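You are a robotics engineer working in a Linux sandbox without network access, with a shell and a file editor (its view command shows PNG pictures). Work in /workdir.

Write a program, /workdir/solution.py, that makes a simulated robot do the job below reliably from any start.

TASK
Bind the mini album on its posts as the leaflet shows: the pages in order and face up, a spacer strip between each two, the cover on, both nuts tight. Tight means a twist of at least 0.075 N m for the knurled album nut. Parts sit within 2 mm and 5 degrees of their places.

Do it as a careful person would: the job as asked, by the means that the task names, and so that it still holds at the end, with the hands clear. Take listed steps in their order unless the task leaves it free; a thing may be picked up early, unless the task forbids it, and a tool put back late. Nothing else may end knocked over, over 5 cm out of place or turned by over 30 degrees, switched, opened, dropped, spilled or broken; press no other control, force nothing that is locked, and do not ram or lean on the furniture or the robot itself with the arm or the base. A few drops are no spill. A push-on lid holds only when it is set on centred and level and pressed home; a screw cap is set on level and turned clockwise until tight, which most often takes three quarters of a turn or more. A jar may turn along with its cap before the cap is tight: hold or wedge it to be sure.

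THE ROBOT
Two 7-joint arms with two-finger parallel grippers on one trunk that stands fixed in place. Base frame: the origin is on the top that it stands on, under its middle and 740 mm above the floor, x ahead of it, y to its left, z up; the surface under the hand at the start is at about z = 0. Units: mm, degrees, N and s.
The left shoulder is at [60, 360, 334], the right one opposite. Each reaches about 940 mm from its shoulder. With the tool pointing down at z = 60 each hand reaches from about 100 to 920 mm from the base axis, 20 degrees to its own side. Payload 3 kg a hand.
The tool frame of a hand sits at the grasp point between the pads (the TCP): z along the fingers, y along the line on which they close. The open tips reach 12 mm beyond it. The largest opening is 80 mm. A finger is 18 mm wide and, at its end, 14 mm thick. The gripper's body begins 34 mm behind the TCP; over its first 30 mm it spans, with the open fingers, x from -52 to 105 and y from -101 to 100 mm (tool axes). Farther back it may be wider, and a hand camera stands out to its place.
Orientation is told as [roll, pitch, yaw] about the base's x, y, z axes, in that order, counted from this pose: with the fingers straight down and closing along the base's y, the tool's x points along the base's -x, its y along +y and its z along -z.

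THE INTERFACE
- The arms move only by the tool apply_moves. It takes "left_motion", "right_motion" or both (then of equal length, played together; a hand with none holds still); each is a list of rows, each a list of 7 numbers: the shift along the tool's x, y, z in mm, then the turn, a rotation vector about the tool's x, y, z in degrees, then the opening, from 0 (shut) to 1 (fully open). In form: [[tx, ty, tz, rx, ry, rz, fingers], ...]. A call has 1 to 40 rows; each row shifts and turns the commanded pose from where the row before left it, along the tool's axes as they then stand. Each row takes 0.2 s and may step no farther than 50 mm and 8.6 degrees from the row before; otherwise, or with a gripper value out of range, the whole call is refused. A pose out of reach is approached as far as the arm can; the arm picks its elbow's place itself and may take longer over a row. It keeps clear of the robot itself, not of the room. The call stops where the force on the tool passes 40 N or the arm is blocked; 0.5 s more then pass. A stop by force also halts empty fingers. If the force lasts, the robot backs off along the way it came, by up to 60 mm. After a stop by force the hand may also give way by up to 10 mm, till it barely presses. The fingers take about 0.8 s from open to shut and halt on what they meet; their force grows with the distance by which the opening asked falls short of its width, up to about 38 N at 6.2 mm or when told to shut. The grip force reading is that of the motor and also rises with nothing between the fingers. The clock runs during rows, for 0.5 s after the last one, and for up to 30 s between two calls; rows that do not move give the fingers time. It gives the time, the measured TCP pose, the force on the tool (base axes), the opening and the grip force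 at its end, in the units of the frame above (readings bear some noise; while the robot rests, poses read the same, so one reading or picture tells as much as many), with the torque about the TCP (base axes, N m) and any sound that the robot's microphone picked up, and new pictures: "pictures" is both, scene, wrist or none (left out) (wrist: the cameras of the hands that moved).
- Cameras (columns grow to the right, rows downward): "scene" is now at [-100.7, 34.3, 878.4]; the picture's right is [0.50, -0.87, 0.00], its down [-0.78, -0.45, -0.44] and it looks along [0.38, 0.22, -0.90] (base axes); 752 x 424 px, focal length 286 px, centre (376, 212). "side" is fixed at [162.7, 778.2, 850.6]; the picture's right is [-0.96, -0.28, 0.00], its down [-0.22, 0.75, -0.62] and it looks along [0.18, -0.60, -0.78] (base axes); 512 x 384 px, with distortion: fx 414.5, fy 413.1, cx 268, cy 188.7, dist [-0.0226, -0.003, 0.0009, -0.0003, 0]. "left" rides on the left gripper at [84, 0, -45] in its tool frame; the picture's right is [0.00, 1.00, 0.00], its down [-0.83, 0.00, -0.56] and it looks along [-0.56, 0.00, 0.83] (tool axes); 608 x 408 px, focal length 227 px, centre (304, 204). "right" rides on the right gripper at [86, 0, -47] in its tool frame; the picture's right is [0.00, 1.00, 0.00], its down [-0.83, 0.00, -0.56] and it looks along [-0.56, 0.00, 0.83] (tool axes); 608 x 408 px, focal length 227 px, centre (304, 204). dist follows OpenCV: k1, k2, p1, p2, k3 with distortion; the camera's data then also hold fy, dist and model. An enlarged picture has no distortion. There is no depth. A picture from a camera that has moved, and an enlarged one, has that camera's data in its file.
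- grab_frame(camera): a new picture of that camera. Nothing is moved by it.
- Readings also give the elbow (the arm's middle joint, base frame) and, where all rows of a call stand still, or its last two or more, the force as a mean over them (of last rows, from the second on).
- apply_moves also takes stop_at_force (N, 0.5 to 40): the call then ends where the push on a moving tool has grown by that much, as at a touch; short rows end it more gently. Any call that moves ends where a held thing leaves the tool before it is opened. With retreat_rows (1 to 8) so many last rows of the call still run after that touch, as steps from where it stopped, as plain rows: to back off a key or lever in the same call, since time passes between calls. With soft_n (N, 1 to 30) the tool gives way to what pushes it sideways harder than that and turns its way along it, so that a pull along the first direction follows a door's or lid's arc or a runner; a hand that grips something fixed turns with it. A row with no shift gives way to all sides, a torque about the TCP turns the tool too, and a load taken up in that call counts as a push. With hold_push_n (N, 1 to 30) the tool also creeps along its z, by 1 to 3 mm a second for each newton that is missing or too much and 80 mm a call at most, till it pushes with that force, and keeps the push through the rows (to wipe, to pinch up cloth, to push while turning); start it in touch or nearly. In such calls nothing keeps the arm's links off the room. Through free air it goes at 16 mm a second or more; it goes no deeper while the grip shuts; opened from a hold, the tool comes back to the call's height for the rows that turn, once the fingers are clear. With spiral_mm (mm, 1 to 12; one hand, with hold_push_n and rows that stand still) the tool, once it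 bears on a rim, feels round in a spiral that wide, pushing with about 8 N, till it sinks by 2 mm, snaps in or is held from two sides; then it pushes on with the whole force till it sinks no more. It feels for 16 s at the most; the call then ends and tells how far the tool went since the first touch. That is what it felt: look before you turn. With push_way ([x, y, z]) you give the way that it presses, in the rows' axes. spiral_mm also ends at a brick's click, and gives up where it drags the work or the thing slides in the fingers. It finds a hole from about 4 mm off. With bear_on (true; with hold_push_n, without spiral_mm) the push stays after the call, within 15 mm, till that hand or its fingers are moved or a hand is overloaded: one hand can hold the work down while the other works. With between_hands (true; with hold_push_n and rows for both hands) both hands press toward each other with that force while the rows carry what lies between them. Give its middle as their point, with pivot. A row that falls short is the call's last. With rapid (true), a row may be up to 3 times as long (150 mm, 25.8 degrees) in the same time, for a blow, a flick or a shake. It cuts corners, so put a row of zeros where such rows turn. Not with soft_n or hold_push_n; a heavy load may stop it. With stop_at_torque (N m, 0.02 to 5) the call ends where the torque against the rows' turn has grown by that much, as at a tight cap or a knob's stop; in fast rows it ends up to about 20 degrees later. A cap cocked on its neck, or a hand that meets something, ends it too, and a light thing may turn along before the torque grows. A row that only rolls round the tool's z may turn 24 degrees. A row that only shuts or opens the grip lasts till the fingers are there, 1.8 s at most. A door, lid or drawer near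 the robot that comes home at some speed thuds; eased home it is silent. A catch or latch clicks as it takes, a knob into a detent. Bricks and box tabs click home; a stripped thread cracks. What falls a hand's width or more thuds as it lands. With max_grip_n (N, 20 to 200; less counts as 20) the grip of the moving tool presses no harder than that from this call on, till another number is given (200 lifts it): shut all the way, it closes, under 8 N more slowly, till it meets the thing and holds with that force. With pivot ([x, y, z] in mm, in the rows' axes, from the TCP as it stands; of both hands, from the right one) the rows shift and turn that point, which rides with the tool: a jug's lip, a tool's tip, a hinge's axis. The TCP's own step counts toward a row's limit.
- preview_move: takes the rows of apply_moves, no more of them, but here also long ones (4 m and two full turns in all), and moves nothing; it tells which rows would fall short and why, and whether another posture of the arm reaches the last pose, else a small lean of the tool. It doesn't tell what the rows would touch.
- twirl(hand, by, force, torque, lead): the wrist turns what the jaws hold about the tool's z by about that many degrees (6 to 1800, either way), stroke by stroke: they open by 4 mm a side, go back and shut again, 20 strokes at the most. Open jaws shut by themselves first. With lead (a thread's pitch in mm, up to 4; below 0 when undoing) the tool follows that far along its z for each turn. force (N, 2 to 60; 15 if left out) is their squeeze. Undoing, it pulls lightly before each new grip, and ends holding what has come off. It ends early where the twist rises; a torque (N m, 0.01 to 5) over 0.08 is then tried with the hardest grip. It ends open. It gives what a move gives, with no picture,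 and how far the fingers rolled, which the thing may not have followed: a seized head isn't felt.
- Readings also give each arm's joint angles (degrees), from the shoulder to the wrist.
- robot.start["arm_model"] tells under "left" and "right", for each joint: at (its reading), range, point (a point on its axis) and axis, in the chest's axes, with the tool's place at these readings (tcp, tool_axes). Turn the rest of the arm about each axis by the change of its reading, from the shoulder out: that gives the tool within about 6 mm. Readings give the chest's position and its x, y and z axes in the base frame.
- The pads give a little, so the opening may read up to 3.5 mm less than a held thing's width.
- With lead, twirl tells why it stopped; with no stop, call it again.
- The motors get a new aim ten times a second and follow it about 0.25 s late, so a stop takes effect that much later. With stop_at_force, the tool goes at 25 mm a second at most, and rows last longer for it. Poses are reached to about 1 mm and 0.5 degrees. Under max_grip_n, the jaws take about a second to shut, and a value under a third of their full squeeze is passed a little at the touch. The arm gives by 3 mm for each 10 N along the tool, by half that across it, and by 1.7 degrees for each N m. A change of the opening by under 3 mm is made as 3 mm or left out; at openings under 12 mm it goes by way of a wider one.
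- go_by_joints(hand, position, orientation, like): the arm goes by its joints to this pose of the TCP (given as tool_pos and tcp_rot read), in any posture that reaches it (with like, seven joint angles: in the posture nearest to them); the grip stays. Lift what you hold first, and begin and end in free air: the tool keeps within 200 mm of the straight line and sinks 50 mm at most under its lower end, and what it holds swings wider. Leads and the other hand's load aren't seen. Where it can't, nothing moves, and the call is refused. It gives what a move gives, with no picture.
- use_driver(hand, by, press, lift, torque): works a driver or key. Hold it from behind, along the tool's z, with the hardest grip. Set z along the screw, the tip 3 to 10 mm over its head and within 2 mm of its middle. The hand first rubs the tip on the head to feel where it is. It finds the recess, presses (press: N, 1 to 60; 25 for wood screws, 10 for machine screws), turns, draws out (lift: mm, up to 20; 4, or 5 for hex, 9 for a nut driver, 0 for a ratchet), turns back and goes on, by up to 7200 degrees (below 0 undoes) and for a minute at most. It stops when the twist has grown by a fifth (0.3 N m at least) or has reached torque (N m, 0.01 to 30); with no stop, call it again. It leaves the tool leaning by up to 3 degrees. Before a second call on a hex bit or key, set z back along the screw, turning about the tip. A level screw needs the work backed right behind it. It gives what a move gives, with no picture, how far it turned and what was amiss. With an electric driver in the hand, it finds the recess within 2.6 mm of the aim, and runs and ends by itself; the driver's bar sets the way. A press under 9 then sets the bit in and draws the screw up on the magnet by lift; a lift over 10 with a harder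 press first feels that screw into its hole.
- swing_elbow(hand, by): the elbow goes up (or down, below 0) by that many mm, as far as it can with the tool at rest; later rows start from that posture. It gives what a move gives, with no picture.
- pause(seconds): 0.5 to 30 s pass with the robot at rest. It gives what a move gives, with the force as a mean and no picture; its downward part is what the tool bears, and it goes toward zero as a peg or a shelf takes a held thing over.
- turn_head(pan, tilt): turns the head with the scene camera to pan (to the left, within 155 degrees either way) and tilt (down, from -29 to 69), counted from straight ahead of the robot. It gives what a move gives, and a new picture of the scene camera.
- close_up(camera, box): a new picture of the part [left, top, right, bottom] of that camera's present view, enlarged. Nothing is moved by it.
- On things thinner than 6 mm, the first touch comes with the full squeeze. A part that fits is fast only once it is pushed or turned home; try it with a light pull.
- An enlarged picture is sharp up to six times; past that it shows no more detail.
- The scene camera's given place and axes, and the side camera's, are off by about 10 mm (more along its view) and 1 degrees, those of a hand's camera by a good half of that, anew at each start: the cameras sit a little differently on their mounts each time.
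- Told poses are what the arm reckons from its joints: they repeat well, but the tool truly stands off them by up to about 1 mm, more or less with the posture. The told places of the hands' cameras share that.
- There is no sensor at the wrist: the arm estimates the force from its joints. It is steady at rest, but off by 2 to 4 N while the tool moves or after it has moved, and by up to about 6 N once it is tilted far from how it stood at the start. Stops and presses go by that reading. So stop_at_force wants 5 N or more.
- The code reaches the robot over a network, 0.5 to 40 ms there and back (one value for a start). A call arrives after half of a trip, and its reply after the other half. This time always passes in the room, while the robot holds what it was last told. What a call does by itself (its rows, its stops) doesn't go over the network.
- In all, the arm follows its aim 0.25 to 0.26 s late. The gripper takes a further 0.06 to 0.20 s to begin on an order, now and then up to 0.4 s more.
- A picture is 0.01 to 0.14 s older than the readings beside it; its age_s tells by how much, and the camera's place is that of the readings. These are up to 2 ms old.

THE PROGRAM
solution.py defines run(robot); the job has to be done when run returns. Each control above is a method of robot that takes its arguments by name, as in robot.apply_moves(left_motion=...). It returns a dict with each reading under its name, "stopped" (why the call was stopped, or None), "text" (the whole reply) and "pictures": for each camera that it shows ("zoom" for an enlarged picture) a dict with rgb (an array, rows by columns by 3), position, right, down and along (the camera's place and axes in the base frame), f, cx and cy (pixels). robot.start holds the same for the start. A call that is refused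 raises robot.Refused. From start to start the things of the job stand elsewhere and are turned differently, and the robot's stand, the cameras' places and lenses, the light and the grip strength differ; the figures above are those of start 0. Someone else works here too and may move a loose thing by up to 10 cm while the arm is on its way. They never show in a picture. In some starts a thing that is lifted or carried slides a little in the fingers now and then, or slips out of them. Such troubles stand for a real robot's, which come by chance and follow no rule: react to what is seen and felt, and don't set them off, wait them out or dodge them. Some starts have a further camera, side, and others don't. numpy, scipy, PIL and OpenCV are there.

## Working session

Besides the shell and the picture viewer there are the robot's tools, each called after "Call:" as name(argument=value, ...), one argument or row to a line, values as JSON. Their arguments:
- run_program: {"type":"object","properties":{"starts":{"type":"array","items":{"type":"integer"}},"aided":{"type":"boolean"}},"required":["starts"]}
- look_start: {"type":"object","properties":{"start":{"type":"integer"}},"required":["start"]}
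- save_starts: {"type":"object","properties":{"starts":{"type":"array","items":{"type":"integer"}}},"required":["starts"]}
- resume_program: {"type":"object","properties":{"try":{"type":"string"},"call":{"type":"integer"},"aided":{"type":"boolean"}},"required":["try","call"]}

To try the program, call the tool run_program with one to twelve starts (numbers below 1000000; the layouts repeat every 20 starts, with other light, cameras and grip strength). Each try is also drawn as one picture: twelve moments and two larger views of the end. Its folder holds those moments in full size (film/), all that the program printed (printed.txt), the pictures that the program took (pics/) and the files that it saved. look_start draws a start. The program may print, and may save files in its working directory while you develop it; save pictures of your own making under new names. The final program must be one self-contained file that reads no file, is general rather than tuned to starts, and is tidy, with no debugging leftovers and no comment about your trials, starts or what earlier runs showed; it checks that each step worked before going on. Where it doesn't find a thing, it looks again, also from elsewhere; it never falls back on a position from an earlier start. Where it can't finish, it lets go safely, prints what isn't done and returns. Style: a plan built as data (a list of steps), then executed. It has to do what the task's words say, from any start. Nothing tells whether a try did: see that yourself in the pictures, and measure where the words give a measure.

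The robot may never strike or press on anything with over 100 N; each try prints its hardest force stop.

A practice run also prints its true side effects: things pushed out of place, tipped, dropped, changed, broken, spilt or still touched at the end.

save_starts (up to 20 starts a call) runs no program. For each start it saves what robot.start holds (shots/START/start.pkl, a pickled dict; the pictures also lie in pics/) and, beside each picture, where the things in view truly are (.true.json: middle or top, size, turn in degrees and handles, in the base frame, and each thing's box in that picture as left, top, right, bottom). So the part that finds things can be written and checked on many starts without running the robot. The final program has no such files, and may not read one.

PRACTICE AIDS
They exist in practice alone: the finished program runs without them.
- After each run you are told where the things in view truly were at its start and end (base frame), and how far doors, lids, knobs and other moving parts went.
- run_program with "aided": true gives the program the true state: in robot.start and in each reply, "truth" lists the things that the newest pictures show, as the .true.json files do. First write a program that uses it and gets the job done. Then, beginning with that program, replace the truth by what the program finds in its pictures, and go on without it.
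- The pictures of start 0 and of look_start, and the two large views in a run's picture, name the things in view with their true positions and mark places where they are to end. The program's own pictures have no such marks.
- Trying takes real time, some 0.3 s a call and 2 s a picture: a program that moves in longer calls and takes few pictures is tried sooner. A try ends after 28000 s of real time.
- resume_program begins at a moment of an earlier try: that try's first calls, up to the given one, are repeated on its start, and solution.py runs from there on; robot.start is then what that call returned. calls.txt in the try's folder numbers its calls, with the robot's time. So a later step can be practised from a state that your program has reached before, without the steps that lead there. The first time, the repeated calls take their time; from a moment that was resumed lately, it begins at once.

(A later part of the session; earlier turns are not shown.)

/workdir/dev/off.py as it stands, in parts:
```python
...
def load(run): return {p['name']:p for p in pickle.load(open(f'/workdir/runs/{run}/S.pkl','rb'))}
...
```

Call:
run_program(
  starts=[50010,50016,50000,50001,50002,50003,50004,50005,50006,50007,50008,50009],
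)

```text
start 50010: the program ran to its end; ended at 1100 s after 772 calls; force stops 0; side effects: none; picture: runs/057_start50010/film.png
truly, at the start (base frame, mm): blue album page middle [340.0, -20.0, 18.0], turned -90.0 degrees; spacer strip middle [335.0, 465.0, 16.0], turned 0.0 degrees; pink album page middle [255.0, 360.0, 18.0], turned -90.0 degrees; spacer strip middle [335.0, -125.0, 16.0], turned 0.0 degrees; green album page middle [425.0, 360.0, 18.0], turned -90.0 degrees; spacer strip middle [335.0, 515.0, 16.0], turned 0.0 degrees; yellow album page middle [255.0, -20.0, 18.0], turned -90.0 degrees; spacer strip middle [335.0, -175.0, 16.0], turned 0.0 degrees; purple album page middle [340.0, 360.0, 16.0], turned -90.0 degrees; rose-print album cover middle [425.0, -20.0, 16.0], turned -90.0 degrees; knurled album nut middle [398.0, 204.0, 12.0], turned 132.0 degrees; knurled album nut middle [380.0, 130.0, 12.0], turned -90.0 degrees; mini album leaflet middle [620.0, 170.0, 133.0], turned -90.0 degrees; keepsake lid middle [590.0, -450.0, 19.0], turned -90.0 degrees; keepsake box middle [345.0, -450.0, 24.0], turned -90.0 degrees; grey craft board middle [350.0, 170.0, 7.0], turned -90.0 degrees
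truly, at the end (base frame, mm): blue album page middle [280.0, 171.0, 15.0], turned -90.0 degrees; spacer strip middle [298.0, 171.0, 16.0], turned 90.0 degrees; pink album page middle [280.0, 170.0, 22.0], turned -90.0 degrees; spacer strip middle [298.0, 171.0, 30.0], turned 90.0 degrees; green album page middle [280.0, 170.0, 29.0], turned -90.0 degrees; spacer strip middle [298.0, 171.0, 23.0], turned 90.0 degrees; yellow album page middle [280.0, 170.0, 36.0], turned -90.0 degrees; spacer strip middle [298.0, 171.0, 37.0], turned 90.0 degrees; purple album page middle [280.0, 171.0, 41.0], turned -90.0 degrees; rose-print album cover middle [280.0, 170.0, 44.0], turned -90.0 degrees; knurled album nut middle [298.0, 210.0, 53.0], turned 133.0 degrees; knurled album nut middle [298.0, 130.0, 53.0], turned -107.0 degrees; keepsake box middle [345.0, -450.0, 24.0], turned -90.0 degrees; napkin middle [549.0, 785.0, 25.0], its own corners [[580.0, 877.0, 2.0], [527.0, 819.0, 10.0], [568.0, 668.0, 0.0], [619.0, 694.0, 48.0]], 18% lying open; keepsake lid middle [590.0, -450.0, 19.0], turned -90.0 degrees
Step 1: draw the hands back
Step 2: find the board and the parts
Step 3: read the leaflet
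The leaflet's order: blue, pink, green, yellow, purple
Step 4: calibrate the right camera
Step 5: calibrate the left camera
Step 6: find the posts
Step 7: put on page 1
Step 8: put on spacer 1
Step 9: put on page 2
Step 10: put on spacer 2
Step 11: put on page 3
Step 12: put on spacer 3
Step 13: put on page 4
Step 14: put on spacer 4
Step 15: put on page 5
Step 16: put on the cover
Step 17: screw the first nut tight
Step 18: screw the second nut tight
Step 19: make sure the first nut is still tight
Step 20: clear the hands
The album is bound.

start 50016: the program ran to its end; ended at 1175 s after 862 calls; force stops 0; side effects: none; picture: runs/057_start50016/film.png
truly, at the start (base frame, mm): blue album page middle [340.0, -20.0, 18.0], turned -90.0 degrees; spacer strip middle [335.0, 465.0, 16.0], turned 0.0 degrees; pink album page middle [255.0, 360.0, 18.0], turned -90.0 degrees; spacer strip middle [335.0, -125.0, 16.0], turned 0.0 degrees; green album page middle [425.0, 360.0, 18.0], turned -90.0 degrees; spacer strip middle [335.0, 515.0, 16.0], turned 0.0 degrees; yellow album page middle [255.0, -20.0, 18.0], turned -90.0 degrees; spacer strip middle [335.0, -175.0, 16.0], turned 0.0 degrees; purple album page middle [340.0, 360.0, 16.0], turned -90.0 degrees; rose-print album cover middle [425.0, -20.0, 16.0], turned -90.0 degrees; knurled album nut middle [360.0, 232.0, 12.0], turned 68.0 degrees; knurled album nut middle [380.0, 130.0, 12.0], turned -90.0 degrees; mini album leaflet middle [619.0, 160.0, 133.0], turned -89.0 degrees; grey craft board middle [350.0, 170.0, 7.0], turned -90.0 degrees; keepsake lid middle [590.0, -450.0, 19.0], turned -90.0 degrees; album back with posts middle [280.0, 170.0, 30.0], turned -90.0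 degrees
truly, at the end (base frame, mm): blue album page middle [279.0, 170.0, 15.0], turned -90.0 degrees; spacer strip middle [298.0, 170.0, 23.0], turned 90.0 degrees; pink album page middle [279.0, 170.0, 22.0], turned -90.0 degrees; spacer strip middle [298.0, 170.0, 37.0], turned 90.0 degrees; green album page middle [279.0, 171.0, 29.0], turned -90.0 degrees; spacer strip middle [298.0, 171.0, 30.0], turned 90.0 degrees; yellow album page middle [279.0, 170.0, 36.0], turned -90.0 degrees; spacer strip middle [298.0, 171.0, 16.0], turned 90.0 degrees; purple album page middle [280.0, 170.0, 41.0], turned -90.0 degrees; rose-print album cover middle [280.0, 170.0, 44.0], turned -90.0 degrees; knurled album nut middle [298.0, 210.0, 53.0], turned 67.0 degrees; knurled album nut middle [298.0, 130.0, 53.0], turned -90.0 degrees; keepsake box middle [345.0, -450.0, 24.0], turned -90.0 degrees; napkin middle [549.0, 785.0, 25.0], its own corners [[579.0, 877.0, 2.0], [527.0, 819.0, 10.0], [568.0, 668.0, 0.0], [619.0, 694.0, 48.0]], 18% lying open; keepsake lid middle [590.0, -450.0, 19.0], turned -90.0 degrees
Step 1: draw the hands back
Step 2: find the board and the parts
Step 3: read the leaflet
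The leaflet's order: blue, pink, green, yellow, purple
Step 4: calibrate the right camera
Step 5: calibrate the left camera
Step 6: find the posts
Step 7: put on page 1
Step 8: put on spacer 1
Step 9: put on page 2
Step 10: put on spacer 2
Step 11: put on page 3
Step 12: put on spacer 3
Step 13: put on page 4
Step 14: put on spacer 4
Step 15: put on page 5
Step 16: put on the cover
Step 17: screw the first nut tight
Step 18: screw the second nut tight
  Trying again: the nut has moved, or is hidden from close by
Step 19: make sure the first nut is still tight
Step 20: clear the hands
The album is bound.

start 50000: the program ran to its end; ended at 712 s after 667 calls; force stops 0; side effects: none; picture: runs/057_start50000/film.png
truly, at the start (base frame, mm): blue album page middle [340.0, -20.0, 18.0], turned -90.0 degrees; spacer strip middle [335.0, 465.0, 16.0], turned 0.0 degrees; pink album page middle [255.0, 360.0, 18.0], turned -90.0 degrees; spacer strip middle [335.0, -125.0, 16.0], turned 0.0 degrees; green album page middle [425.0, 360.0, 18.0], turned -90.0 degrees; spacer strip middle [335.0, 515.0, 16.0], turned 0.0 degrees; yellow album page middle [255.0, -20.0, 18.0], turned -90.0 degrees; spacer strip middle [335.0, -175.0, 16.0], turned 0.0 degrees; purple album page middle [340.0, 360.0, 16.0], turned -90.0 degrees; rose-print album cover middle [425.0, -20.0, 16.0], turned -90.0 degrees; knurled album nut middle [380.0, 210.0, 12.0], turned -90.0 degrees; knurled album nut middle [380.0, 130.0, 12.0], turned -90.0 degrees; mini album leaflet middle [613.0, 295.0, 133.0], turned -89.0 degrees; grey craft board middle [350.0, 170.0, 7.0], turned -90.0 degrees; keepsake lid middle [590.0, -450.0, 19.0], turned -90.0 degrees;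 album back with posts middle [280.0, 170.0, 30.0], turned -90.0 degrees
truly, at the end (base frame, mm): blue album page middle [305.0, 22.0, 21.0], turned -149.0 degrees; spacer strip middle [314.0, 4.0, 35.0], turned 31.0 degrees; pink album page middle [304.0, 21.0, 29.0], turned -149.0 degrees; spacer strip middle [314.0, 6.0, 21.0], turned 31.0 degrees; green album page middle [305.0, 20.0, 36.0], turned -149.0 degrees; spacer strip middle [314.0, 5.0, 28.0], turned 31.0 degrees; yellow album page middle [279.0, 171.0, 14.0], turned -90.0 degrees; spacer strip middle [325.0, -160.0, 16.0], turned -1.0 degrees; purple album page middle [335.0, 376.0, 16.0], turned -91.0 degrees; rose-print album cover middle [417.0, -5.0, 16.0], turned -91.0 degrees; knurled album nut middle [374.0, 225.0, 12.0], turned -91.0 degrees; knurled album nut middle [373.0, 145.0, 12.0], turned -91.0 degrees; keepsake box middle [345.0, -450.0, 24.0], turned -90.0 degrees; napkin middle [549.0, 785.0, 25.0], its own corners [[579.0, 877.0, 2.0], [527.0, 819.0, 10.0], [568.0, 668.0, 0.0], [619.0, 694.0, 48.0]], 18% lying open; keepsake lid middle [590.0, -450.0, 19.0], turned -90.0 degrees
Step 1: draw the hands back
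Step 2: find the board and the parts
Step 3: read the leaflet
The leaflet's order: blue, pink, green, yellow, purple
Step 4: calibrate the right camera
Step 5: calibrate the left camera
Step 6: find the posts
Step 7: put on page 1
Step 8: put on spacer 1
Step 9: put on page 2
Step 10: put on spacer 2
Step 11: put on page 3
Step 12: put on spacer 3
Step 13: put on page 4
  Trying again: the yellow slipped out of the fingers
  Trying again: the move ended early: the arm fell short
Stopped: the yellow does not lie flat on the stack
Not done: put on page 4; put on spacer 4; put on page 5; put on the cover; screw the first nut tight; screw the second nut tight; make sure the first nut is still tight; clear the hands

start 50001: the program ran to its end; ended at 1143 s after 865 calls; force stops 0; side effects: none; picture: runs/057_start50001/film.png
truly, at the start (base frame, mm): blue album page middle [340.0, -20.0, 18.0], turned -90.0 degrees; spacer strip middle [335.0, 465.0, 16.0], turned 0.0 degrees; pink album page middle [255.0, 360.0, 18.0], turned -90.0 degrees; spacer strip middle [335.0, -125.0, 16.0], turned 0.0 degrees; green album page middle [425.0, 360.0, 18.0], turned -90.0 degrees; spacer strip middle [335.0, 515.0, 16.0], turned 0.0 degrees; yellow album page middle [255.0, -20.0, 18.0], turned -90.0 degrees; spacer strip middle [335.0, -175.0, 16.0], turned 0.0 degrees; purple album page middle [340.0, 360.0, 16.0], turned -90.0 degrees; rose-print album cover middle [425.0, -20.0, 16.0], turned -90.0 degrees; knurled album nut middle [380.0, 210.0, 12.0], turned -90.0 degrees; knurled album nut middle [365.0, 141.0, 12.0], turned 16.0 degrees; mini album leaflet middle [608.0, 152.0, 133.0], turned -90.0 degrees; grey craft board middle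 [350.0, 170.0, 7.0], turned -90.0 degrees; album back with posts middle [280.0, 170.0, 30.0], turned -90.0 degrees; keepsake lid middle [590.0, -450.0, 19.0], turned -90.0 degrees
truly, at the end (base frame, mm): blue album page middle [279.0, 171.0, 15.0], turned -90.0 degrees; spacer strip middle [298.0, 171.0, 23.0], turned 90.0 degrees; pink album page middle [279.0, 171.0, 22.0], turned -90.0 degrees; spacer strip middle [298.0, 171.0, 16.0], turned 90.0 degrees; green album page middle [279.0, 171.0, 29.0], turned -90.0 degrees; spacer strip middle [298.0, 171.0, 30.0], turned 90.0 degrees; yellow album page middle [279.0, 171.0, 36.0], turned -90.0 degrees; spacer strip middle [298.0, 171.0, 37.0], turned 90.0 degrees; purple album page middle [279.0, 171.0, 41.0], turned -90.0 degrees; rose-print album cover middle [279.0, 171.0, 44.0], turned -90.0 degrees; knurled album nut middle [298.0, 210.0, 53.0], turned -92.0 degrees; knurled album nut middle [298.0, 131.0, 53.0], turned 16.0 degrees; keepsake box middle [345.0, -450.0, 24.0], turned -90.0 degrees; napkin middle [549.0, 785.0, 25.0], its own corners [[580.0, 877.0, 2.0], [527.0, 819.0, 10.0], [568.0, 668.0, 0.0], [619.0, 694.0, 48.0]], 18% lying open; keepsake lid middle [590.0, -450.0, 19.0], turned -90.0 degrees
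Step 1: draw the hands back
Step 2: find the board and the parts
Step 3: read the leaflet
The leaflet's order: blue, pink, green, yellow, purple
Step 4: calibrate the right camera
Step 5: calibrate the left camera
Step 6: find the posts
Step 7: put on page 1
Step 8: put on spacer 1
Step 9: put on page 2
Step 10: put on spacer 2
Step 11: put on page 3
Step 12: put on spacer 3
Step 13: put on page 4
Step 14: put on spacer 4
Step 15: put on page 5
Step 16: put on the cover
Step 17: screw the first nut tight
Step 18: screw the second nut tight
Step 19: make sure the first nut is still tight
Step 20: clear the hands
The album is bound.

start 50002: the program ran to its end; ended at 1171 s after 934 calls; force stops 0; side effects: none; picture: runs/057_start50002/film.png
truly, at the start (base frame, mm): blue album page middle [340.0, -20.0, 18.0], turned -90.0 degrees; spacer strip middle [335.0, 465.0, 16.0], turned 0.0 degrees; pink album page middle [255.0, 360.0, 18.0], turned -90.0 degrees; spacer strip middle [335.0, -125.0, 16.0], turned 0.0 degrees; green album page middle [425.0, 360.0, 18.0], turned -90.0 degrees; spacer strip middle [335.0, 515.0, 16.0], turned 0.0 degrees; yellow album page middle [255.0, -20.0, 18.0], turned -90.0 degrees; spacer strip middle [335.0, -175.0, 16.0], turned 0.0 degrees; purple album page middle [340.0, 360.0, 16.0], turned -90.0 degrees; rose-print album cover middle [425.0, -20.0, 16.0], turned -90.0 degrees; knurled album nut middle [396.0, 220.0, 12.0], turned 76.0 degrees; knurled album nut middle [380.0, 130.0, 12.0], turned -90.0 degrees; mini album leaflet middle [619.0, 200.0, 133.0], turned -91.0 degrees; grey craft board middle [350.0, 170.0, 7.0], turned -90.0 degrees; album back with posts middle [280.0,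 170.0, 30.0], turned -90.0 degrees; keepsake lid middle [590.0, -450.0, 19.0], turned -90.0 degrees
truly, at the end (base frame, mm): blue album page middle [280.0, 170.0, 15.0], turned -90.0 degrees; spacer strip middle [298.0, 170.0, 30.0], turned 90.0 degrees; pink album page middle [280.0, 170.0, 22.0], turned -90.0 degrees; spacer strip middle [298.0, 170.0, 23.0], turned 90.0 degrees; green album page middle [280.0, 171.0, 29.0], turned -90.0 degrees; spacer strip middle [298.0, 171.0, 16.0], turned 90.0 degrees; yellow album page middle [280.0, 171.0, 36.0], turned -90.0 degrees; spacer strip middle [298.0, 170.0, 37.0], turned 90.0 degrees; purple album page middle [280.0, 171.0, 41.0], turned -90.0 degrees; rose-print album cover middle [280.0, 171.0, 44.0], turned -90.0 degrees; knurled album nut middle [299.0, 210.0, 53.0], turned 27.0 degrees; knurled album nut middle [298.0, 130.0, 53.0], turned -90.0 degrees; keepsake box middle [345.0, -450.0, 24.0], turned -90.0 degrees; napkin middle [549.0, 785.0, 25.0], its own corners [[580.0, 877.0, 2.0], [527.0, 819.0, 10.0], [568.0, 668.0, 0.0], [619.0, 694.0, 48.0]], 18% lying open; keepsake lid middle [590.0, -450.0, 19.0], turned -90.0 degrees
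Step 1: draw the hands back
Step 2: find the board and the parts
Step 3: read the leaflet
The leaflet's order: blue, pink, green, yellow, purple
Step 4: calibrate the right camera
Step 5: calibrate the left camera
Step 6: find the posts
Step 7: put on page 1
Step 8: put on spacer 1
Step 9: put on page 2
  Trying again: the pink slipped out of the fingers
Step 10: put on spacer 2
Step 11: put on page 3
Step 12: put on spacer 3
Step 13: put on page 4
Step 14: put on spacer 4
Step 15: put on page 5
Step 16: put on the cover
Step 17: screw the first nut tight
Step 18: screw the second nut tight
Step 19: make sure the first nut is still tight
Step 20: clear the hands
The album is bound.

start 50003: the program ran to its end; ended at 1182 s after 814 calls; force stops 0; side effects: none; picture: runs/057_start50003/film.png
truly, at the start (base frame, mm): blue album page middle [340.0, -20.0, 18.0], turned -90.0 degrees; spacer strip middle [335.0, 465.0, 16.0], turned 0.0 degrees; pink album page middle [255.0, 360.0, 18.0], turned -90.0 degrees; spacer strip middle [335.0, -125.0, 16.0], turned 0.0 degrees; green album page middle [425.0, 360.0, 18.0], turned -90.0 degrees; spacer strip middle [335.0, 515.0, 16.0], turned 0.0 degrees; yellow album page middle [255.0, -20.0, 18.0], turned -90.0 degrees; spacer strip middle [335.0, -175.0, 16.0], turned 0.0 degrees; purple album page middle [340.0, 360.0, 16.0], turned -90.0 degrees; rose-print album cover middle [425.0, -20.0, 16.0], turned -90.0 degrees; knurled album nut middle [369.0, 220.0, 12.0], turned -79.0 degrees; knurled album nut middle [380.0, 130.0, 12.0], turned -90.0 degrees; mini album leaflet middle [609.0, 228.0, 133.0], turned -90.0 degrees; keepsake lid middle [590.0, -450.0, 19.0], turned -90.0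 degrees; grey craft board middle [350.0, 170.0, 7.0], turned -90.0 degrees; keepsake box middle [345.0, -450.0, 24.0], turned -90.0 degrees
truly, at the end (base frame, mm): blue album page middle [280.0, 170.0, 15.0], turned -90.0 degrees; spacer strip middle [298.0, 170.0, 30.0], turned 90.0 degrees; pink album page middle [280.0, 170.0, 22.0], turned -90.0 degrees; spacer strip middle [299.0, 169.0, 37.0], turned 90.0 degrees; green album page middle [280.0, 170.0, 29.0], turned -90.0 degrees; spacer strip middle [298.0, 170.0, 23.0], turned 90.0 degrees; yellow album page middle [280.0, 170.0, 36.0], turned -90.0 degrees; spacer strip middle [298.0, 170.0, 16.0], turned 90.0 degrees; purple album page middle [280.0, 170.0, 41.0], turned -90.0 degrees; rose-print album cover middle [280.0, 170.0, 44.0], turned -90.0 degrees; knurled album nut middle [298.0, 210.0, 53.0], turned -139.0 degrees; knurled album nut middle [298.0, 130.0, 53.0], turned -88.0 degrees; keepsake box middle [345.0, -450.0, 24.0], turned -90.0 degrees; napkin middle [549.0, 785.0, 25.0], its own corners [[579.0, 877.0, 2.0], [527.0, 819.0, 10.0], [568.0, 668.0, 0.0], [619.0, 694.0, 48.0]], 18% lying open; keepsake lid middle [590.0, -450.0, 19.0], turned -90.0 degrees
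Step 1: draw the hands back
Step 2: find the board and the parts
Step 3: read the leaflet
The leaflet's order: blue, pink, green, yellow, purple
Step 4: calibrate the right camera
Step 5: calibrate the left camera
Step 6: find the posts
Step 7: put on page 1
Step 8: put on spacer 1
Step 9: put on page 2
Step 10: put on spacer 2
Step 11: put on page 3
Step 12: put on spacer 3
Step 13: put on page 4
Step 14: put on spacer 4
Step 15: put on page 5
Step 16: put on the cover
Step 17: screw the first nut tight
Step 18: screw the second nut tight
Step 19: make sure the first nut is still tight
Step 20: clear the hands
The album is bound.

start 50004: the program ran to its end; ended at 1152 s after 800 calls; force stops 0; side effects: none; picture: runs/057_start50004/film.png
truly, at the start (base frame, mm): blue album page middle [340.0, -20.0, 18.0], turned -90.0 degrees; spacer strip middle [335.0, 465.0, 16.0], turned 0.0 degrees; pink album page middle [255.0, 360.0, 18.0], turned -90.0 degrees; spacer strip middle [335.0, -125.0, 16.0], turned 0.0 degrees; green album page middle [425.0, 360.0, 18.0], turned -90.0 degrees; spacer strip middle [335.0, 515.0, 16.0], turned 0.0 degrees; yellow album page middle [255.0, -20.0, 18.0], turned -90.0 degrees; spacer strip middle [335.0, -175.0, 16.0], turned 0.0 degrees; purple album page middle [340.0, 360.0, 16.0], turned -90.0 degrees; rose-print album cover middle [425.0, -20.0, 16.0], turned -90.0 degrees; knurled album nut middle [380.0, 210.0, 12.0], turned -90.0 degrees; knurled album nut middle [380.0, 130.0, 12.0], turned -90.0 degrees; mini album leaflet middle [609.0, 150.0, 133.0], turned -90.0 degrees; keepsake lid middle [590.0, -450.0, 19.0], turned -90.0 degrees; grey craft board middle [350.0, 170.0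, 7.0], turned -90.0 degrees; album back with posts middle [280.0, 170.0, 30.0], turned -90.0 degrees
truly, at the end (base frame, mm): blue album page middle [280.0, 171.0, 15.0], turned -90.0 degrees; spacer strip middle [299.0, 171.0, 16.0], turned 90.0 degrees; pink album page middle [280.0, 171.0, 22.0], turned -90.0 degrees; spacer strip middle [299.0, 171.0, 30.0], turned 90.0 degrees; green album page middle [280.0, 171.0, 29.0], turned -90.0 degrees; spacer strip middle [299.0, 171.0, 37.0], turned 90.0 degrees; yellow album page middle [280.0, 170.0, 36.0], turned -90.0 degrees; spacer strip middle [299.0, 171.0, 23.0], turned 90.0 degrees; purple album page middle [280.0, 171.0, 41.0], turned -90.0 degrees; rose-print album cover middle [280.0, 171.0, 44.0], turned -90.0 degrees; knurled album nut middle [299.0, 211.0, 53.0], turned -94.0 degrees; knurled album nut middle [298.0, 131.0, 53.0], turned -91.0 degrees; keepsake box middle [345.0, -450.0, 24.0], turned -90.0 degrees; napkin middle [549.0, 785.0, 25.0], its own corners [[580.0, 877.0, 2.0], [527.0, 819.0, 10.0], [568.0, 668.0, 0.0], [619.0, 694.0, 48.0]], 18% lying open; keepsake lid middle [590.0, -450.0, 19.0], turned -90.0 degrees
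Step 1: draw the hands back
Step 2: find the board and the parts
Step 3: read the leaflet
The leaflet's order: blue, pink, green, yellow, purple
Step 4: calibrate the right camera
Step 5: calibrate the left camera
Step 6: find the posts
Step 7: put on page 1
Step 8: put on spacer 1
Step 9: put on page 2
Step 10: put on spacer 2
Step 11: put on page 3
Step 12: put on spacer 3
Step 13: put on page 4
Step 14: put on spacer 4
Step 15: put on page 5
Step 16: put on the cover
Step 17: screw the first nut tight
Step 18: screw the second nut tight
Step 19: make sure the first nut is still tight
Step 20: clear the hands
The album is bound.

start 50005: the program ran to its end; ended at 1180 s after 937 calls; force stops 0; side effects: none; picture: runs/057_start50005/film.png
truly, at the start (base frame, mm): blue album page middle [340.0, -20.0, 18.0], turned -90.0 degrees; spacer strip middle [335.0, 465.0, 16.0], turned 0.0 degrees; pink album page middle [255.0, 360.0, 18.0], turned -90.0 degrees; spacer strip middle [335.0, -125.0, 16.0], turned 0.0 degrees; green album page middle [425.0, 360.0, 18.0], turned -90.0 degrees; spacer strip middle [335.0, 515.0, 16.0], turned 0.0 degrees; yellow album page middle [255.0, -20.0, 18.0], turned -90.0 degrees; spacer strip middle [335.0, -175.0, 16.0], turned 0.0 degrees; purple album page middle [340.0, 360.0, 16.0], turned -90.0 degrees; rose-print album cover middle [425.0, -20.0, 16.0], turned -90.0 degrees; knurled album nut middle [380.0, 210.0, 12.0], turned -90.0 degrees; knurled album nut middle [377.0, 111.0, 12.0], turned 14.0 degrees; mini album leaflet middle [618.0, 133.0, 133.0], turned -91.0 degrees; keepsake lid middle [590.0, -450.0, 19.0], turned -90.0 degrees; grey craft board middle [350.0, 170.0,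 7.0], turned -90.0 degrees; keepsake box middle [345.0, -450.0, 24.0], turned -90.0 degrees
truly, at the end (base frame, mm): blue album page middle [279.0, 170.0, 15.0], turned -89.0 degrees; spacer strip middle [298.0, 170.0, 23.0], turned 91.0 degrees; pink album page middle [279.0, 170.0, 22.0], turned -89.0 degrees; spacer strip middle [298.0, 170.0, 37.0], turned 91.0 degrees; green album page middle [280.0, 169.0, 29.0], turned -89.0 degrees; spacer strip middle [298.0, 170.0, 16.0], turned 91.0 degrees; yellow album page middle [280.0, 170.0, 36.0], turned -89.0 degrees; spacer strip middle [298.0, 170.0, 30.0], turned 91.0 degrees; purple album page middle [280.0, 170.0, 41.0], turned -89.0 degrees; rose-print album cover middle [280.0, 169.0, 44.0], turned -89.0 degrees; knurled album nut middle [298.0, 210.0, 53.0], turned -140.0 degrees; knurled album nut middle [299.0, 130.0, 53.0], turned 16.0 degrees; keepsake box middle [345.0, -450.0, 24.0], turned -90.0 degrees; napkin middle [549.0, 785.0, 25.0], its own corners [[580.0, 877.0, 2.0], [527.0, 819.0, 10.0], [568.0, 668.0, 0.0], [619.0, 694.0, 48.0]], 18% lying open; keepsake lid middle [590.0, -450.0, 19.0], turned -90.0 degrees
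Step 1: draw the hands back
Step 2: find the board and the parts
Step 3: read the leaflet
The leaflet's order: blue, pink, green, yellow, purple
Step 4: calibrate the right camera
Step 5: calibrate the left camera
Step 6: find the posts
Step 7: put on page 1
Step 8: put on spacer 1
Step 9: put on page 2
Step 10: put on spacer 2
Step 11: put on page 3
Step 12: put on spacer 3
Step 13: put on page 4
Step 14: put on spacer 4
Step 15: put on page 5
Step 16: put on the cover
Step 17: screw the first nut tight
Step 18: screw the second nut tight
  Trying again: the nut has moved, or is hidden from close by
  Trying again: no grip fits the nut where it lies
Step 19: make sure the first nut is still tight
Step 20: clear the hands
The album is bound.

start 50006: the program ran to its end; ended at 1488 s after 905 calls; force stops 0; side effects: none; picture: runs/057_start50006/film.png
truly, at the start (base frame, mm): blue album page middle [290.0, 80.0, 18.0], turned -90.0 degrees; spacer strip middle [285.0, 565.0, 16.0], turned 0.0 degrees; pink album page middle [205.0, 460.0, 18.0], turned -90.0 degrees; spacer strip middle [285.0, -25.0, 16.0], turned 0.0 degrees; green album page middle [375.0, 460.0, 18.0], turned -90.0 degrees; spacer strip middle [285.0, 615.0, 16.0], turned 0.0 degrees; yellow album page middle [205.0, 80.0, 18.0], turned -90.0 degrees; spacer strip middle [285.0, -75.0, 16.0], turned 0.0 degrees; purple album page middle [290.0, 460.0, 16.0], turned -90.0 degrees; rose-print album cover middle [375.0, 80.0, 16.0], turned -90.0 degrees; knurled album nut middle [330.0, 310.0, 12.0], turned -90.0 degrees; knurled album nut middle [330.0, 230.0, 12.0], turned -90.0 degrees; mini album leaflet middle [564.0, 252.0, 133.0], turned -92.0 degrees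; keepsake lid middle [540.0, -350.0, 19.0], turned -90.0 degrees; grey craft board middle [300.0, 270.0, 7.0], turned -90.0 degrees; album back with posts middle [230.0, 270.0, 30.0], turned -90.0 degrees
truly, at the end (base frame, mm): blue album page middle [229.0, 271.0, 15.0], turned -89.0 degrees; spacer strip middle [248.0, 271.0, 16.0], turned 91.0 degrees; pink album page middle [229.0, 271.0, 22.0], turned -89.0 degrees; spacer strip middle [248.0, 271.0, 30.0], turned 91.0 degrees; green album page middle [229.0, 271.0, 29.0], turned -89.0 degrees; spacer strip middle [248.0, 271.0, 37.0], turned 91.0 degrees; yellow album page middle [230.0, 271.0, 36.0], turned -89.0 degrees; spacer strip middle [248.0, 271.0, 23.0], turned 91.0 degrees; purple album page middle [230.0, 271.0, 41.0], turned -89.0 degrees; rose-print album cover middle [230.0, 271.0, 44.0], turned -89.0 degrees; knurled album nut middle [248.0, 231.0, 53.0], turned -90.0 degrees; knurled album nut middle [248.0, 311.0, 53.0], turned -65.0 degrees; keepsake box middle [295.0, -350.0, 24.0], turned -90.0 degrees; napkin middle [499.0, 885.0, 25.0], its own corners [[530.0, 977.0, 2.0], [477.0, 919.0, 10.0], [518.0, 768.0, 0.0], [569.0, 794.0, 48.0]], 18% lying open
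Step 1: draw the hands back
Step 2: find the board and the parts
Step 3: read the leaflet
The leaflet's order: blue, pink, green, yellow, purple
Step 4: calibrate the right camera
Step 5: calibrate the left camera
Step 6: find the posts
Step 7: put on page 1
Step 8: put on spacer 1
Step 9: put on page 2
Step 10: put on spacer 2
Step 11: put on page 3
Step 12: put on spacer 3
Step 13: put on page 4
Step 14: put on spacer 4
Step 15: put on page 5
Step 16: put on the cover
Step 17: screw the first nut tight
Step 18: screw the second nut tight
Step 19: make sure the first nut is still tight
Step 20: clear the hands
The album is bound.

start 50007: the program ran to its end; ended at 1206 s after 872 calls; force stops 0; side effects: none; picture: runs/057_start50007/film.png
truly, at the start (base frame, mm): blue album page middle [340.0, -20.0, 18.0], turned -90.0 degrees; spacer strip middle [335.0, 465.0, 16.0], turned 0.0 degrees; pink album page middle [255.0, 360.0, 18.0], turned -90.0 degrees; spacer strip middle [335.0, -125.0, 16.0], turned 0.0 degrees; green album page middle [425.0, 360.0, 18.0], turned -90.0 degrees; spacer strip middle [335.0, 515.0, 16.0], turned 0.0 degrees; yellow album page middle [255.0, -20.0, 18.0], turned -90.0 degrees; spacer strip middle [335.0, -175.0, 16.0], turned 0.0 degrees; purple album page middle [340.0, 360.0, 16.0], turned -90.0 degrees; rose-print album cover middle [425.0, -20.0, 16.0], turned -90.0 degrees; knurled album nut middle [380.0, 210.0, 12.0], turned -90.0 degrees; knurled album nut middle [379.0, 140.0, 12.0], turned -105.0 degrees; mini album leaflet middle [613.0, 169.0, 133.0], turned -90.0 degrees; keepsake lid middle [590.0, -450.0, 19.0], turned -90.0 degrees; grey craft board middle [350.0, 170.0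, 7.0], turned -90.0 degrees; album back with posts middle [280.0, 170.0, 30.0], turned -90.0 degrees
truly, at the end (base frame, mm): blue album page middle [280.0, 171.0, 15.0], turned -89.0 degrees; spacer strip middle [298.0, 170.0, 16.0], turned 91.0 degrees; pink album page middle [280.0, 170.0, 22.0], turned -89.0 degrees; spacer strip middle [298.0, 170.0, 30.0], turned 91.0 degrees; green album page middle [280.0, 171.0, 29.0], turned -89.0 degrees; spacer strip middle [298.0, 170.0, 37.0], turned 91.0 degrees; yellow album page middle [280.0, 170.0, 36.0], turned -89.0 degrees; spacer strip middle [298.0, 171.0, 23.0], turned 91.0 degrees; purple album page middle [280.0, 170.0, 41.0], turned -89.0 degrees; rose-print album cover middle [280.0, 170.0, 44.0], turned -89.0 degrees; knurled album nut middle [298.0, 211.0, 53.0], turned -93.0 degrees; knurled album nut middle [299.0, 131.0, 53.0], turned -105.0 degrees; keepsake box middle [345.0, -450.0, 24.0], turned -90.0 degrees; napkin middle [549.0, 785.0, 25.0], its own corners [[580.0, 877.0, 2.0], [527.0, 819.0, 10.0], [568.0, 668.0, 0.0], [619.0, 694.0, 48.0]], 18% lying open; keepsake lid middle [590.0, -450.0, 19.0], turned -90.0 degrees
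Step 1: draw the hands back
Step 2: find the board and the parts
Step 3: read the leaflet
The leaflet's order: blue, pink, green, yellow, purple
Step 4: calibrate the right camera
Step 5: calibrate the left camera
Step 6: find the posts
Step 7: put on page 1
  Trying again: the blue can't be made out in the fingers
Step 8: put on spacer 1
  Trying again: the spacer has moved, or is hidden from close by
Step 9: put on page 2
Step 10: put on spacer 2
Step 11: put on page 3
Step 12: put on spacer 3
Step 13: put on page 4
Step 14: put on spacer 4
Step 15: put on page 5
Step 16: put on the cover
Step 17: screw the first nut tight
Step 18: screw the second nut tight
Step 19: make sure the first nut is still tight
Step 20: clear the hands
The album is bound.

start 50008: the program ran to its end; ended at 1253 s after 922 calls; force stops 0; side effects: none; picture: runs/057_start50008/film.png
truly, at the start (base frame, mm): blue album page middle [340.0, 80.0, 18.0], turned -90.0 degrees; spacer strip middle [335.0, 565.0, 16.0], turned 0.0 degrees; pink album page middle [255.0, 460.0, 18.0], turned -90.0 degrees; spacer strip middle [335.0, -25.0, 16.0], turned 0.0 degrees; green album page middle [425.0, 460.0, 18.0], turned -90.0 degrees; spacer strip middle [335.0, 615.0, 16.0], turned 0.0 degrees; yellow album page middle [255.0, 80.0, 18.0], turned -90.0 degrees; spacer strip middle [335.0, -75.0, 16.0], turned 0.0 degrees; purple album page middle [340.0, 460.0, 16.0], turned -90.0 degrees; rose-print album cover middle [425.0, 80.0, 16.0], turned -90.0 degrees; knurled album nut middle [367.0, 316.0, 12.0], turned -117.0 degrees; knurled album nut middle [380.0, 230.0, 12.0], turned -90.0 degrees; mini album leaflet middle [612.0, 253.0, 133.0], turned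 -90.0 degrees; grey craft board middle [350.0, 270.0, 7.0], turned -90.0 degrees; album back with posts middle [280.0, 270.0, 30.0], turned -90.0 degrees
truly, at the end (base frame, mm): blue album page middle [279.0, 270.0, 15.0], turned -90.0 degrees; spacer strip middle [298.0, 271.0, 23.0], turned 90.0 degrees; pink album page middle [279.0, 271.0, 22.0], turned -90.0 degrees; spacer strip middle [298.0, 271.0, 30.0], turned 90.0 degrees; green album page middle [279.0, 270.0, 29.0], turned -90.0 degrees; spacer strip middle [298.0, 271.0, 37.0], turned 90.0 degrees; yellow album page middle [279.0, 270.0, 36.0], turned -90.0 degrees; spacer strip middle [298.0, 271.0, 16.0], turned 90.0 degrees; purple album page middle [280.0, 270.0, 41.0], turned -89.0 degrees; rose-print album cover middle [280.0, 270.0, 44.0], turned -89.0 degrees; knurled album nut middle [298.0, 310.0, 53.0], turned -117.0 degrees; knurled album nut middle [298.0, 230.0, 53.0], turned -97.0 degrees; keepsake box middle [345.0, -350.0, 24.0], turned -90.0 degrees; napkin middle [549.0, 885.0, 25.0], its own corners [[580.0, 977.0, 2.0], [527.0, 919.0, 10.0], [568.0, 768.0, 0.0], [619.0, 794.0, 48.0]], 18% lying open
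Step 1: draw the hands back
Step 2: find the board and the parts
Step 3: read the leaflet
The leaflet's order: blue, pink, green, yellow, purple
Step 4: calibrate the right camera
Step 5: calibrate the left camera
Step 6: find the posts
Step 7: put on page 1
Step 8: put on spacer 1
Step 9: put on page 2
  Trying again: the pink slipped out of the fingers
Step 10: put on spacer 2
Step 11: put on page 3
Step 12: put on spacer 3
Step 13: put on page 4
Step 14: put on spacer 4
Step 15: put on page 5
Step 16: put on the cover
Step 17: screw the first nut tight
Step 18: screw the second nut tight
Step 19: make sure the first nut is still tight
Step 20: clear the hands
The album is bound.

start 50009: the program ran to its end; ended at 1191 s after 814 calls; force stops 0; side effects: none; picture: runs/057_start50009/film.png
truly, at the start (base frame, mm): blue album page middle [340.0, -20.0, 18.0], turned -90.0 degrees; spacer strip middle [335.0, 465.0, 16.0], turned 0.0 degrees; pink album page middle [255.0, 360.0, 18.0], turned -90.0 degrees; spacer strip middle [335.0, -125.0, 16.0], turned 0.0 degrees; green album page middle [425.0, 360.0, 18.0], turned -90.0 degrees; spacer strip middle [335.0, 515.0, 16.0], turned 0.0 degrees; yellow album page middle [255.0, -20.0, 18.0], turned -90.0 degrees; spacer strip middle [335.0, -175.0, 16.0], turned 0.0 degrees; purple album page middle [340.0, 360.0, 16.0], turned -90.0 degrees; rose-print album cover middle [425.0, -20.0, 16.0], turned -90.0 degrees; knurled album nut middle [380.0, 210.0, 12.0], turned -90.0 degrees; knurled album nut middle [373.0, 140.0, 12.0], turned -73.0 degrees; mini album leaflet middle [620.0, 170.0, 133.0], turned -90.0 degrees; keepsake lid middle [590.0, -450.0, 19.0], turned -90.0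 degrees; grey craft board middle [350.0, 170.0, 7.0], turned -90.0 degrees; keepsake box middle [345.0, -450.0, 24.0], turned -90.0 degrees
truly, at the end (base frame, mm): blue album page middle [279.0, 171.0, 15.0], turned -90.0 degrees; spacer strip middle [298.0, 171.0, 23.0], turned 90.0 degrees; pink album page middle [279.0, 171.0, 22.0], turned -90.0 degrees; spacer strip middle [298.0, 171.0, 16.0], turned 90.0 degrees; green album page middle [279.0, 171.0, 29.0], turned -90.0 degrees; spacer strip middle [298.0, 171.0, 30.0], turned 90.0 degrees; yellow album page middle [279.0, 171.0, 36.0], turned -90.0 degrees; spacer strip middle [298.0, 171.0, 37.0], turned 90.0 degrees; purple album page middle [280.0, 171.0, 41.0], turned -89.0 degrees; rose-print album cover middle [280.0, 171.0, 44.0], turned -89.0 degrees; knurled album nut middle [298.0, 211.0, 53.0], turned -136.0 degrees; knurled album nut middle [298.0, 131.0, 53.0], turned -118.0 degrees; keepsake box middle [345.0, -450.0, 24.0], turned -90.0 degrees; napkin middle [549.0, 785.0, 25.0], its own corners [[580.0, 877.0, 2.0], [527.0, 819.0, 10.0], [568.0, 668.0, 0.0], [619.0, 694.0, 48.0]], 18% lying open; keepsake lid middle [590.0, -450.0, 19.0], turned -90.0 degrees
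Step 1: draw the hands back
Step 2: find the board and the parts
Step 3: read the leaflet
The leaflet's order: blue, pink, green, yellow, purple
Step 4: calibrate the right camera
Step 5: calibrate the left camera
Step 6: find the posts
Step 7: put on page 1
Step 8: put on spacer 1
Step 9: put on page 2
Step 10: put on spacer 2
Step 11: put on page 3
Step 12: put on spacer 3
Step 13: put on page 4
Step 14: put on spacer 4
Step 15: put on page 5
Step 16: put on the cover
Step 17: screw the first nut tight
Step 18: screw the second nut tight
Step 19: make sure the first nut is still tight
Step 20: clear the hands
The album is bound.
```

View /workdir/runs/057_start50000/film.png

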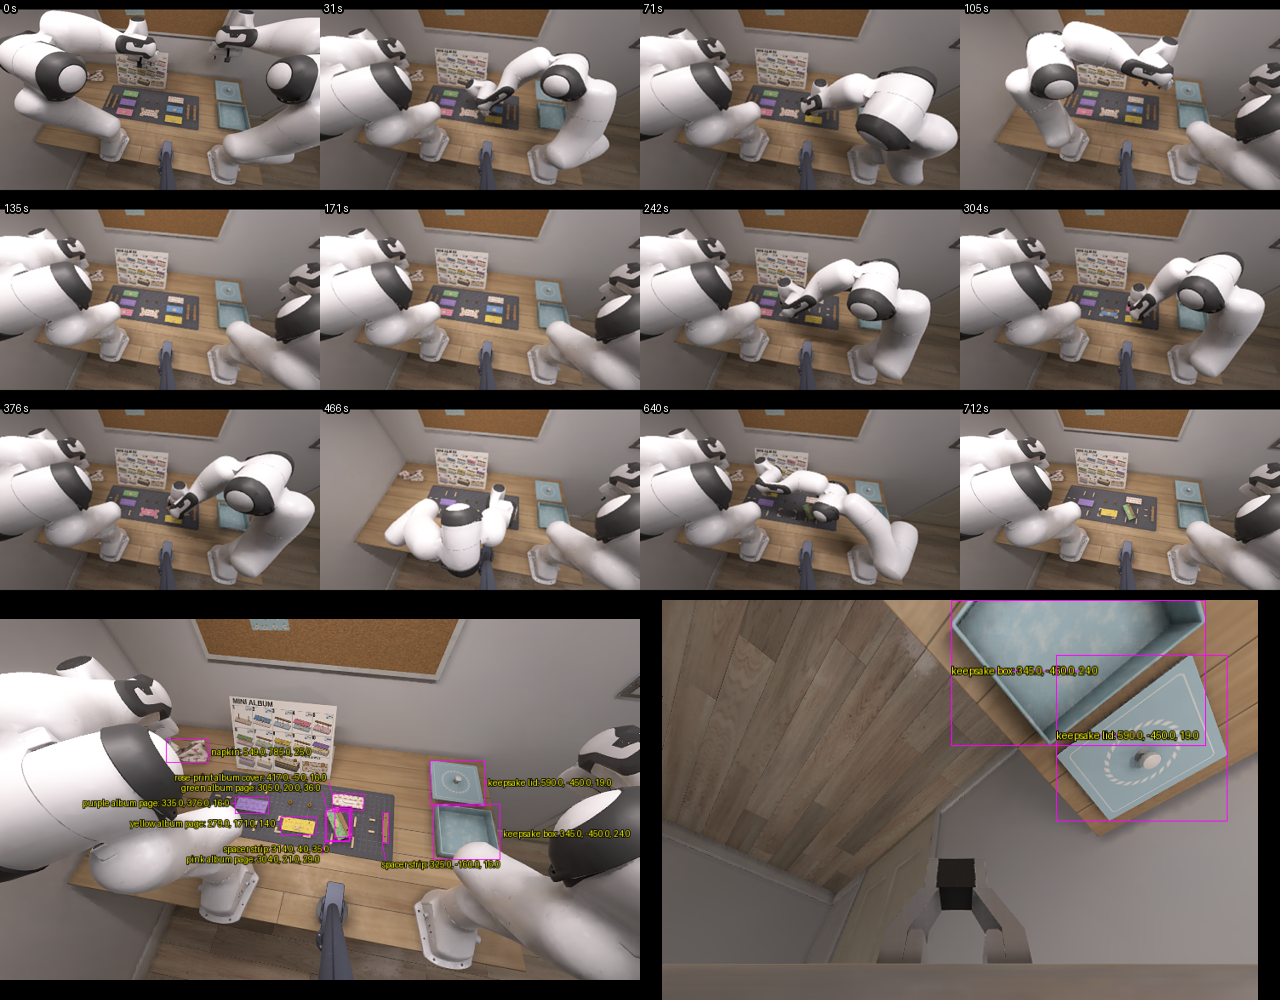

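```bash
cd /workdir/runs/057_start50000; ls; ls pics | tail -30; tail -130 calls.txt | cut -c1-200 | grep -v preview | tail -75
```

```text
calls.txt
film
film.png
pics
printed.txt
solution.py
628_zoom.json
628_zoom.png
636_zoom.json
636_zoom.png
640_zoom.json
640_zoom.png
648_zoom.json
648_zoom.png
649_zoom.json
649_zoom.png
657_zoom.json
657_zoom.png
658_zoom.json
658_zoom.png
666_zoom.json
666_zoom.png
670_zoom.json
670_zoom.png
679_zoom.json
679_zoom.png
683_zoom.json
683_zoom.png
691_zoom.json
691_zoom.png
695_zoom.json
695_zoom.png
703_zoom.json
703_zoom.png
707_zoom.json
707_zoom.png
571 618.4 s apply_moves
572 619.9 s swing_elbow
573 624.8 s go_by_joints
574 628.3 s go_by_joints
575 631.8 s go_by_joints
577 634.2 s apply_moves
578 635.2 s pause
579 635.2 s close_up
581 636.6 s apply_moves
582 637.6 s pause
583 637.6 s close_up
588 640.5 s apply_moves
589 641.5 s pause
590 641.5 s close_up
592 643.4 s apply_moves
593 644.4 s pause
594 644.4 s close_up
595 645.2 s apply_moves
596 646.9 s apply_moves
597 648.5 s apply_moves
598 649.6 s apply_moves
600 653.3 s apply_moves
601 654.3 s pause
602 654.3 s close_up
603 654.3 s close_up
605 655.1 s apply_moves
606 655.9 s apply_moves
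607 656.6 s apply_moves
608 657.5 s apply_moves
609 658.5 s apply_moves
610 659.5 s pause
611 659.5 s close_up
612 659.5 s close_up
613 661.5 s apply_moves
614 662.2 s apply_moves
615 663.2 s apply_moves
616 664.3 s apply_moves
618 665.6 s apply_moves
619 666.6 s pause
620 666.6 s close_up
622 668.0 s apply_moves
623 669.0 s pause
624 669.0 s close_up
626 670.9 s apply_moves
627 673.2 s apply_moves
628 674.4 s apply_moves
630 676.1 s apply_moves
631 677.1 s pause
632 677.1 s close_up
634 678.4 s apply_moves
635 679.4 s pause
636 679.4 s close_up
638 681.9 s apply_moves
639 684.2 s apply_moves
640 685.3 s apply_moves
642 687.2 s apply_moves
643 688.2 s pause
644 688.2 s close_up
646 689.6 s apply_moves
647 690.6 s pause
648 690.6 s close_up
650 692.5 s apply_moves
651 694.8 s apply_moves
652 695.9 s apply_moves
654 697.9 s apply_moves
655 698.9 s pause
656 698.9 s close_up
658 700.2 s apply_moves
659 701.2 s pause
660 701.2 s close_up
662 703.1 s apply_moves
663 705.4 s apply_moves
664 706.5 s apply_moves
666 708.7 s apply_moves
667 712.2 s go_by_joints
```

```bash
cd /workdir/runs/057_start50000; grep -v preview calls.txt | awk '$2>520 && $2<622' | cut -c1-60 | paste - - - | column -t | head -50; ls pics/*.png | tail -32 | head -18; python3 -c "
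import cv2,numpy as np,glob,json
fs=sorted(glob.glob('pics/*.png'))[-30:-10]
ims=[]
for f in fs:
    i=cv2.resize(cv2.imread(f)[::-1,::-1].copy(),(400,268)); j=json.load(open(f[:-3]+'json'))
    cv2.putText(i,f[5:-4]+' '+str(np.round(j['position']).astype(int).tolist()),(5,20),0,0.55,(0,255,0),2); ims.append(i)
cv2.imwrite('/tmp/a.jpg',np.vstack([np.hstack(ims[k:k+4]) for k in range(0,20,4)]))"
```

```text
pics/507_zoom.png
pics/515_zoom.png
pics/520_zoom.png
pics/526_zoom.png
pics/530_zoom.png
pics/538_zoom.png
pics/539_zoom.png
pics/546_right.png
pics/551_zoom.png
pics/555_zoom.png
pics/568_zoom.png
pics/572_zoom.png
pics/587_zoom.png
pics/588_zoom.png
pics/601_zoom.png
pics/602_zoom.png
pics/624_zoom.png
pics/628_zoom.pngbash: column: command not found
```

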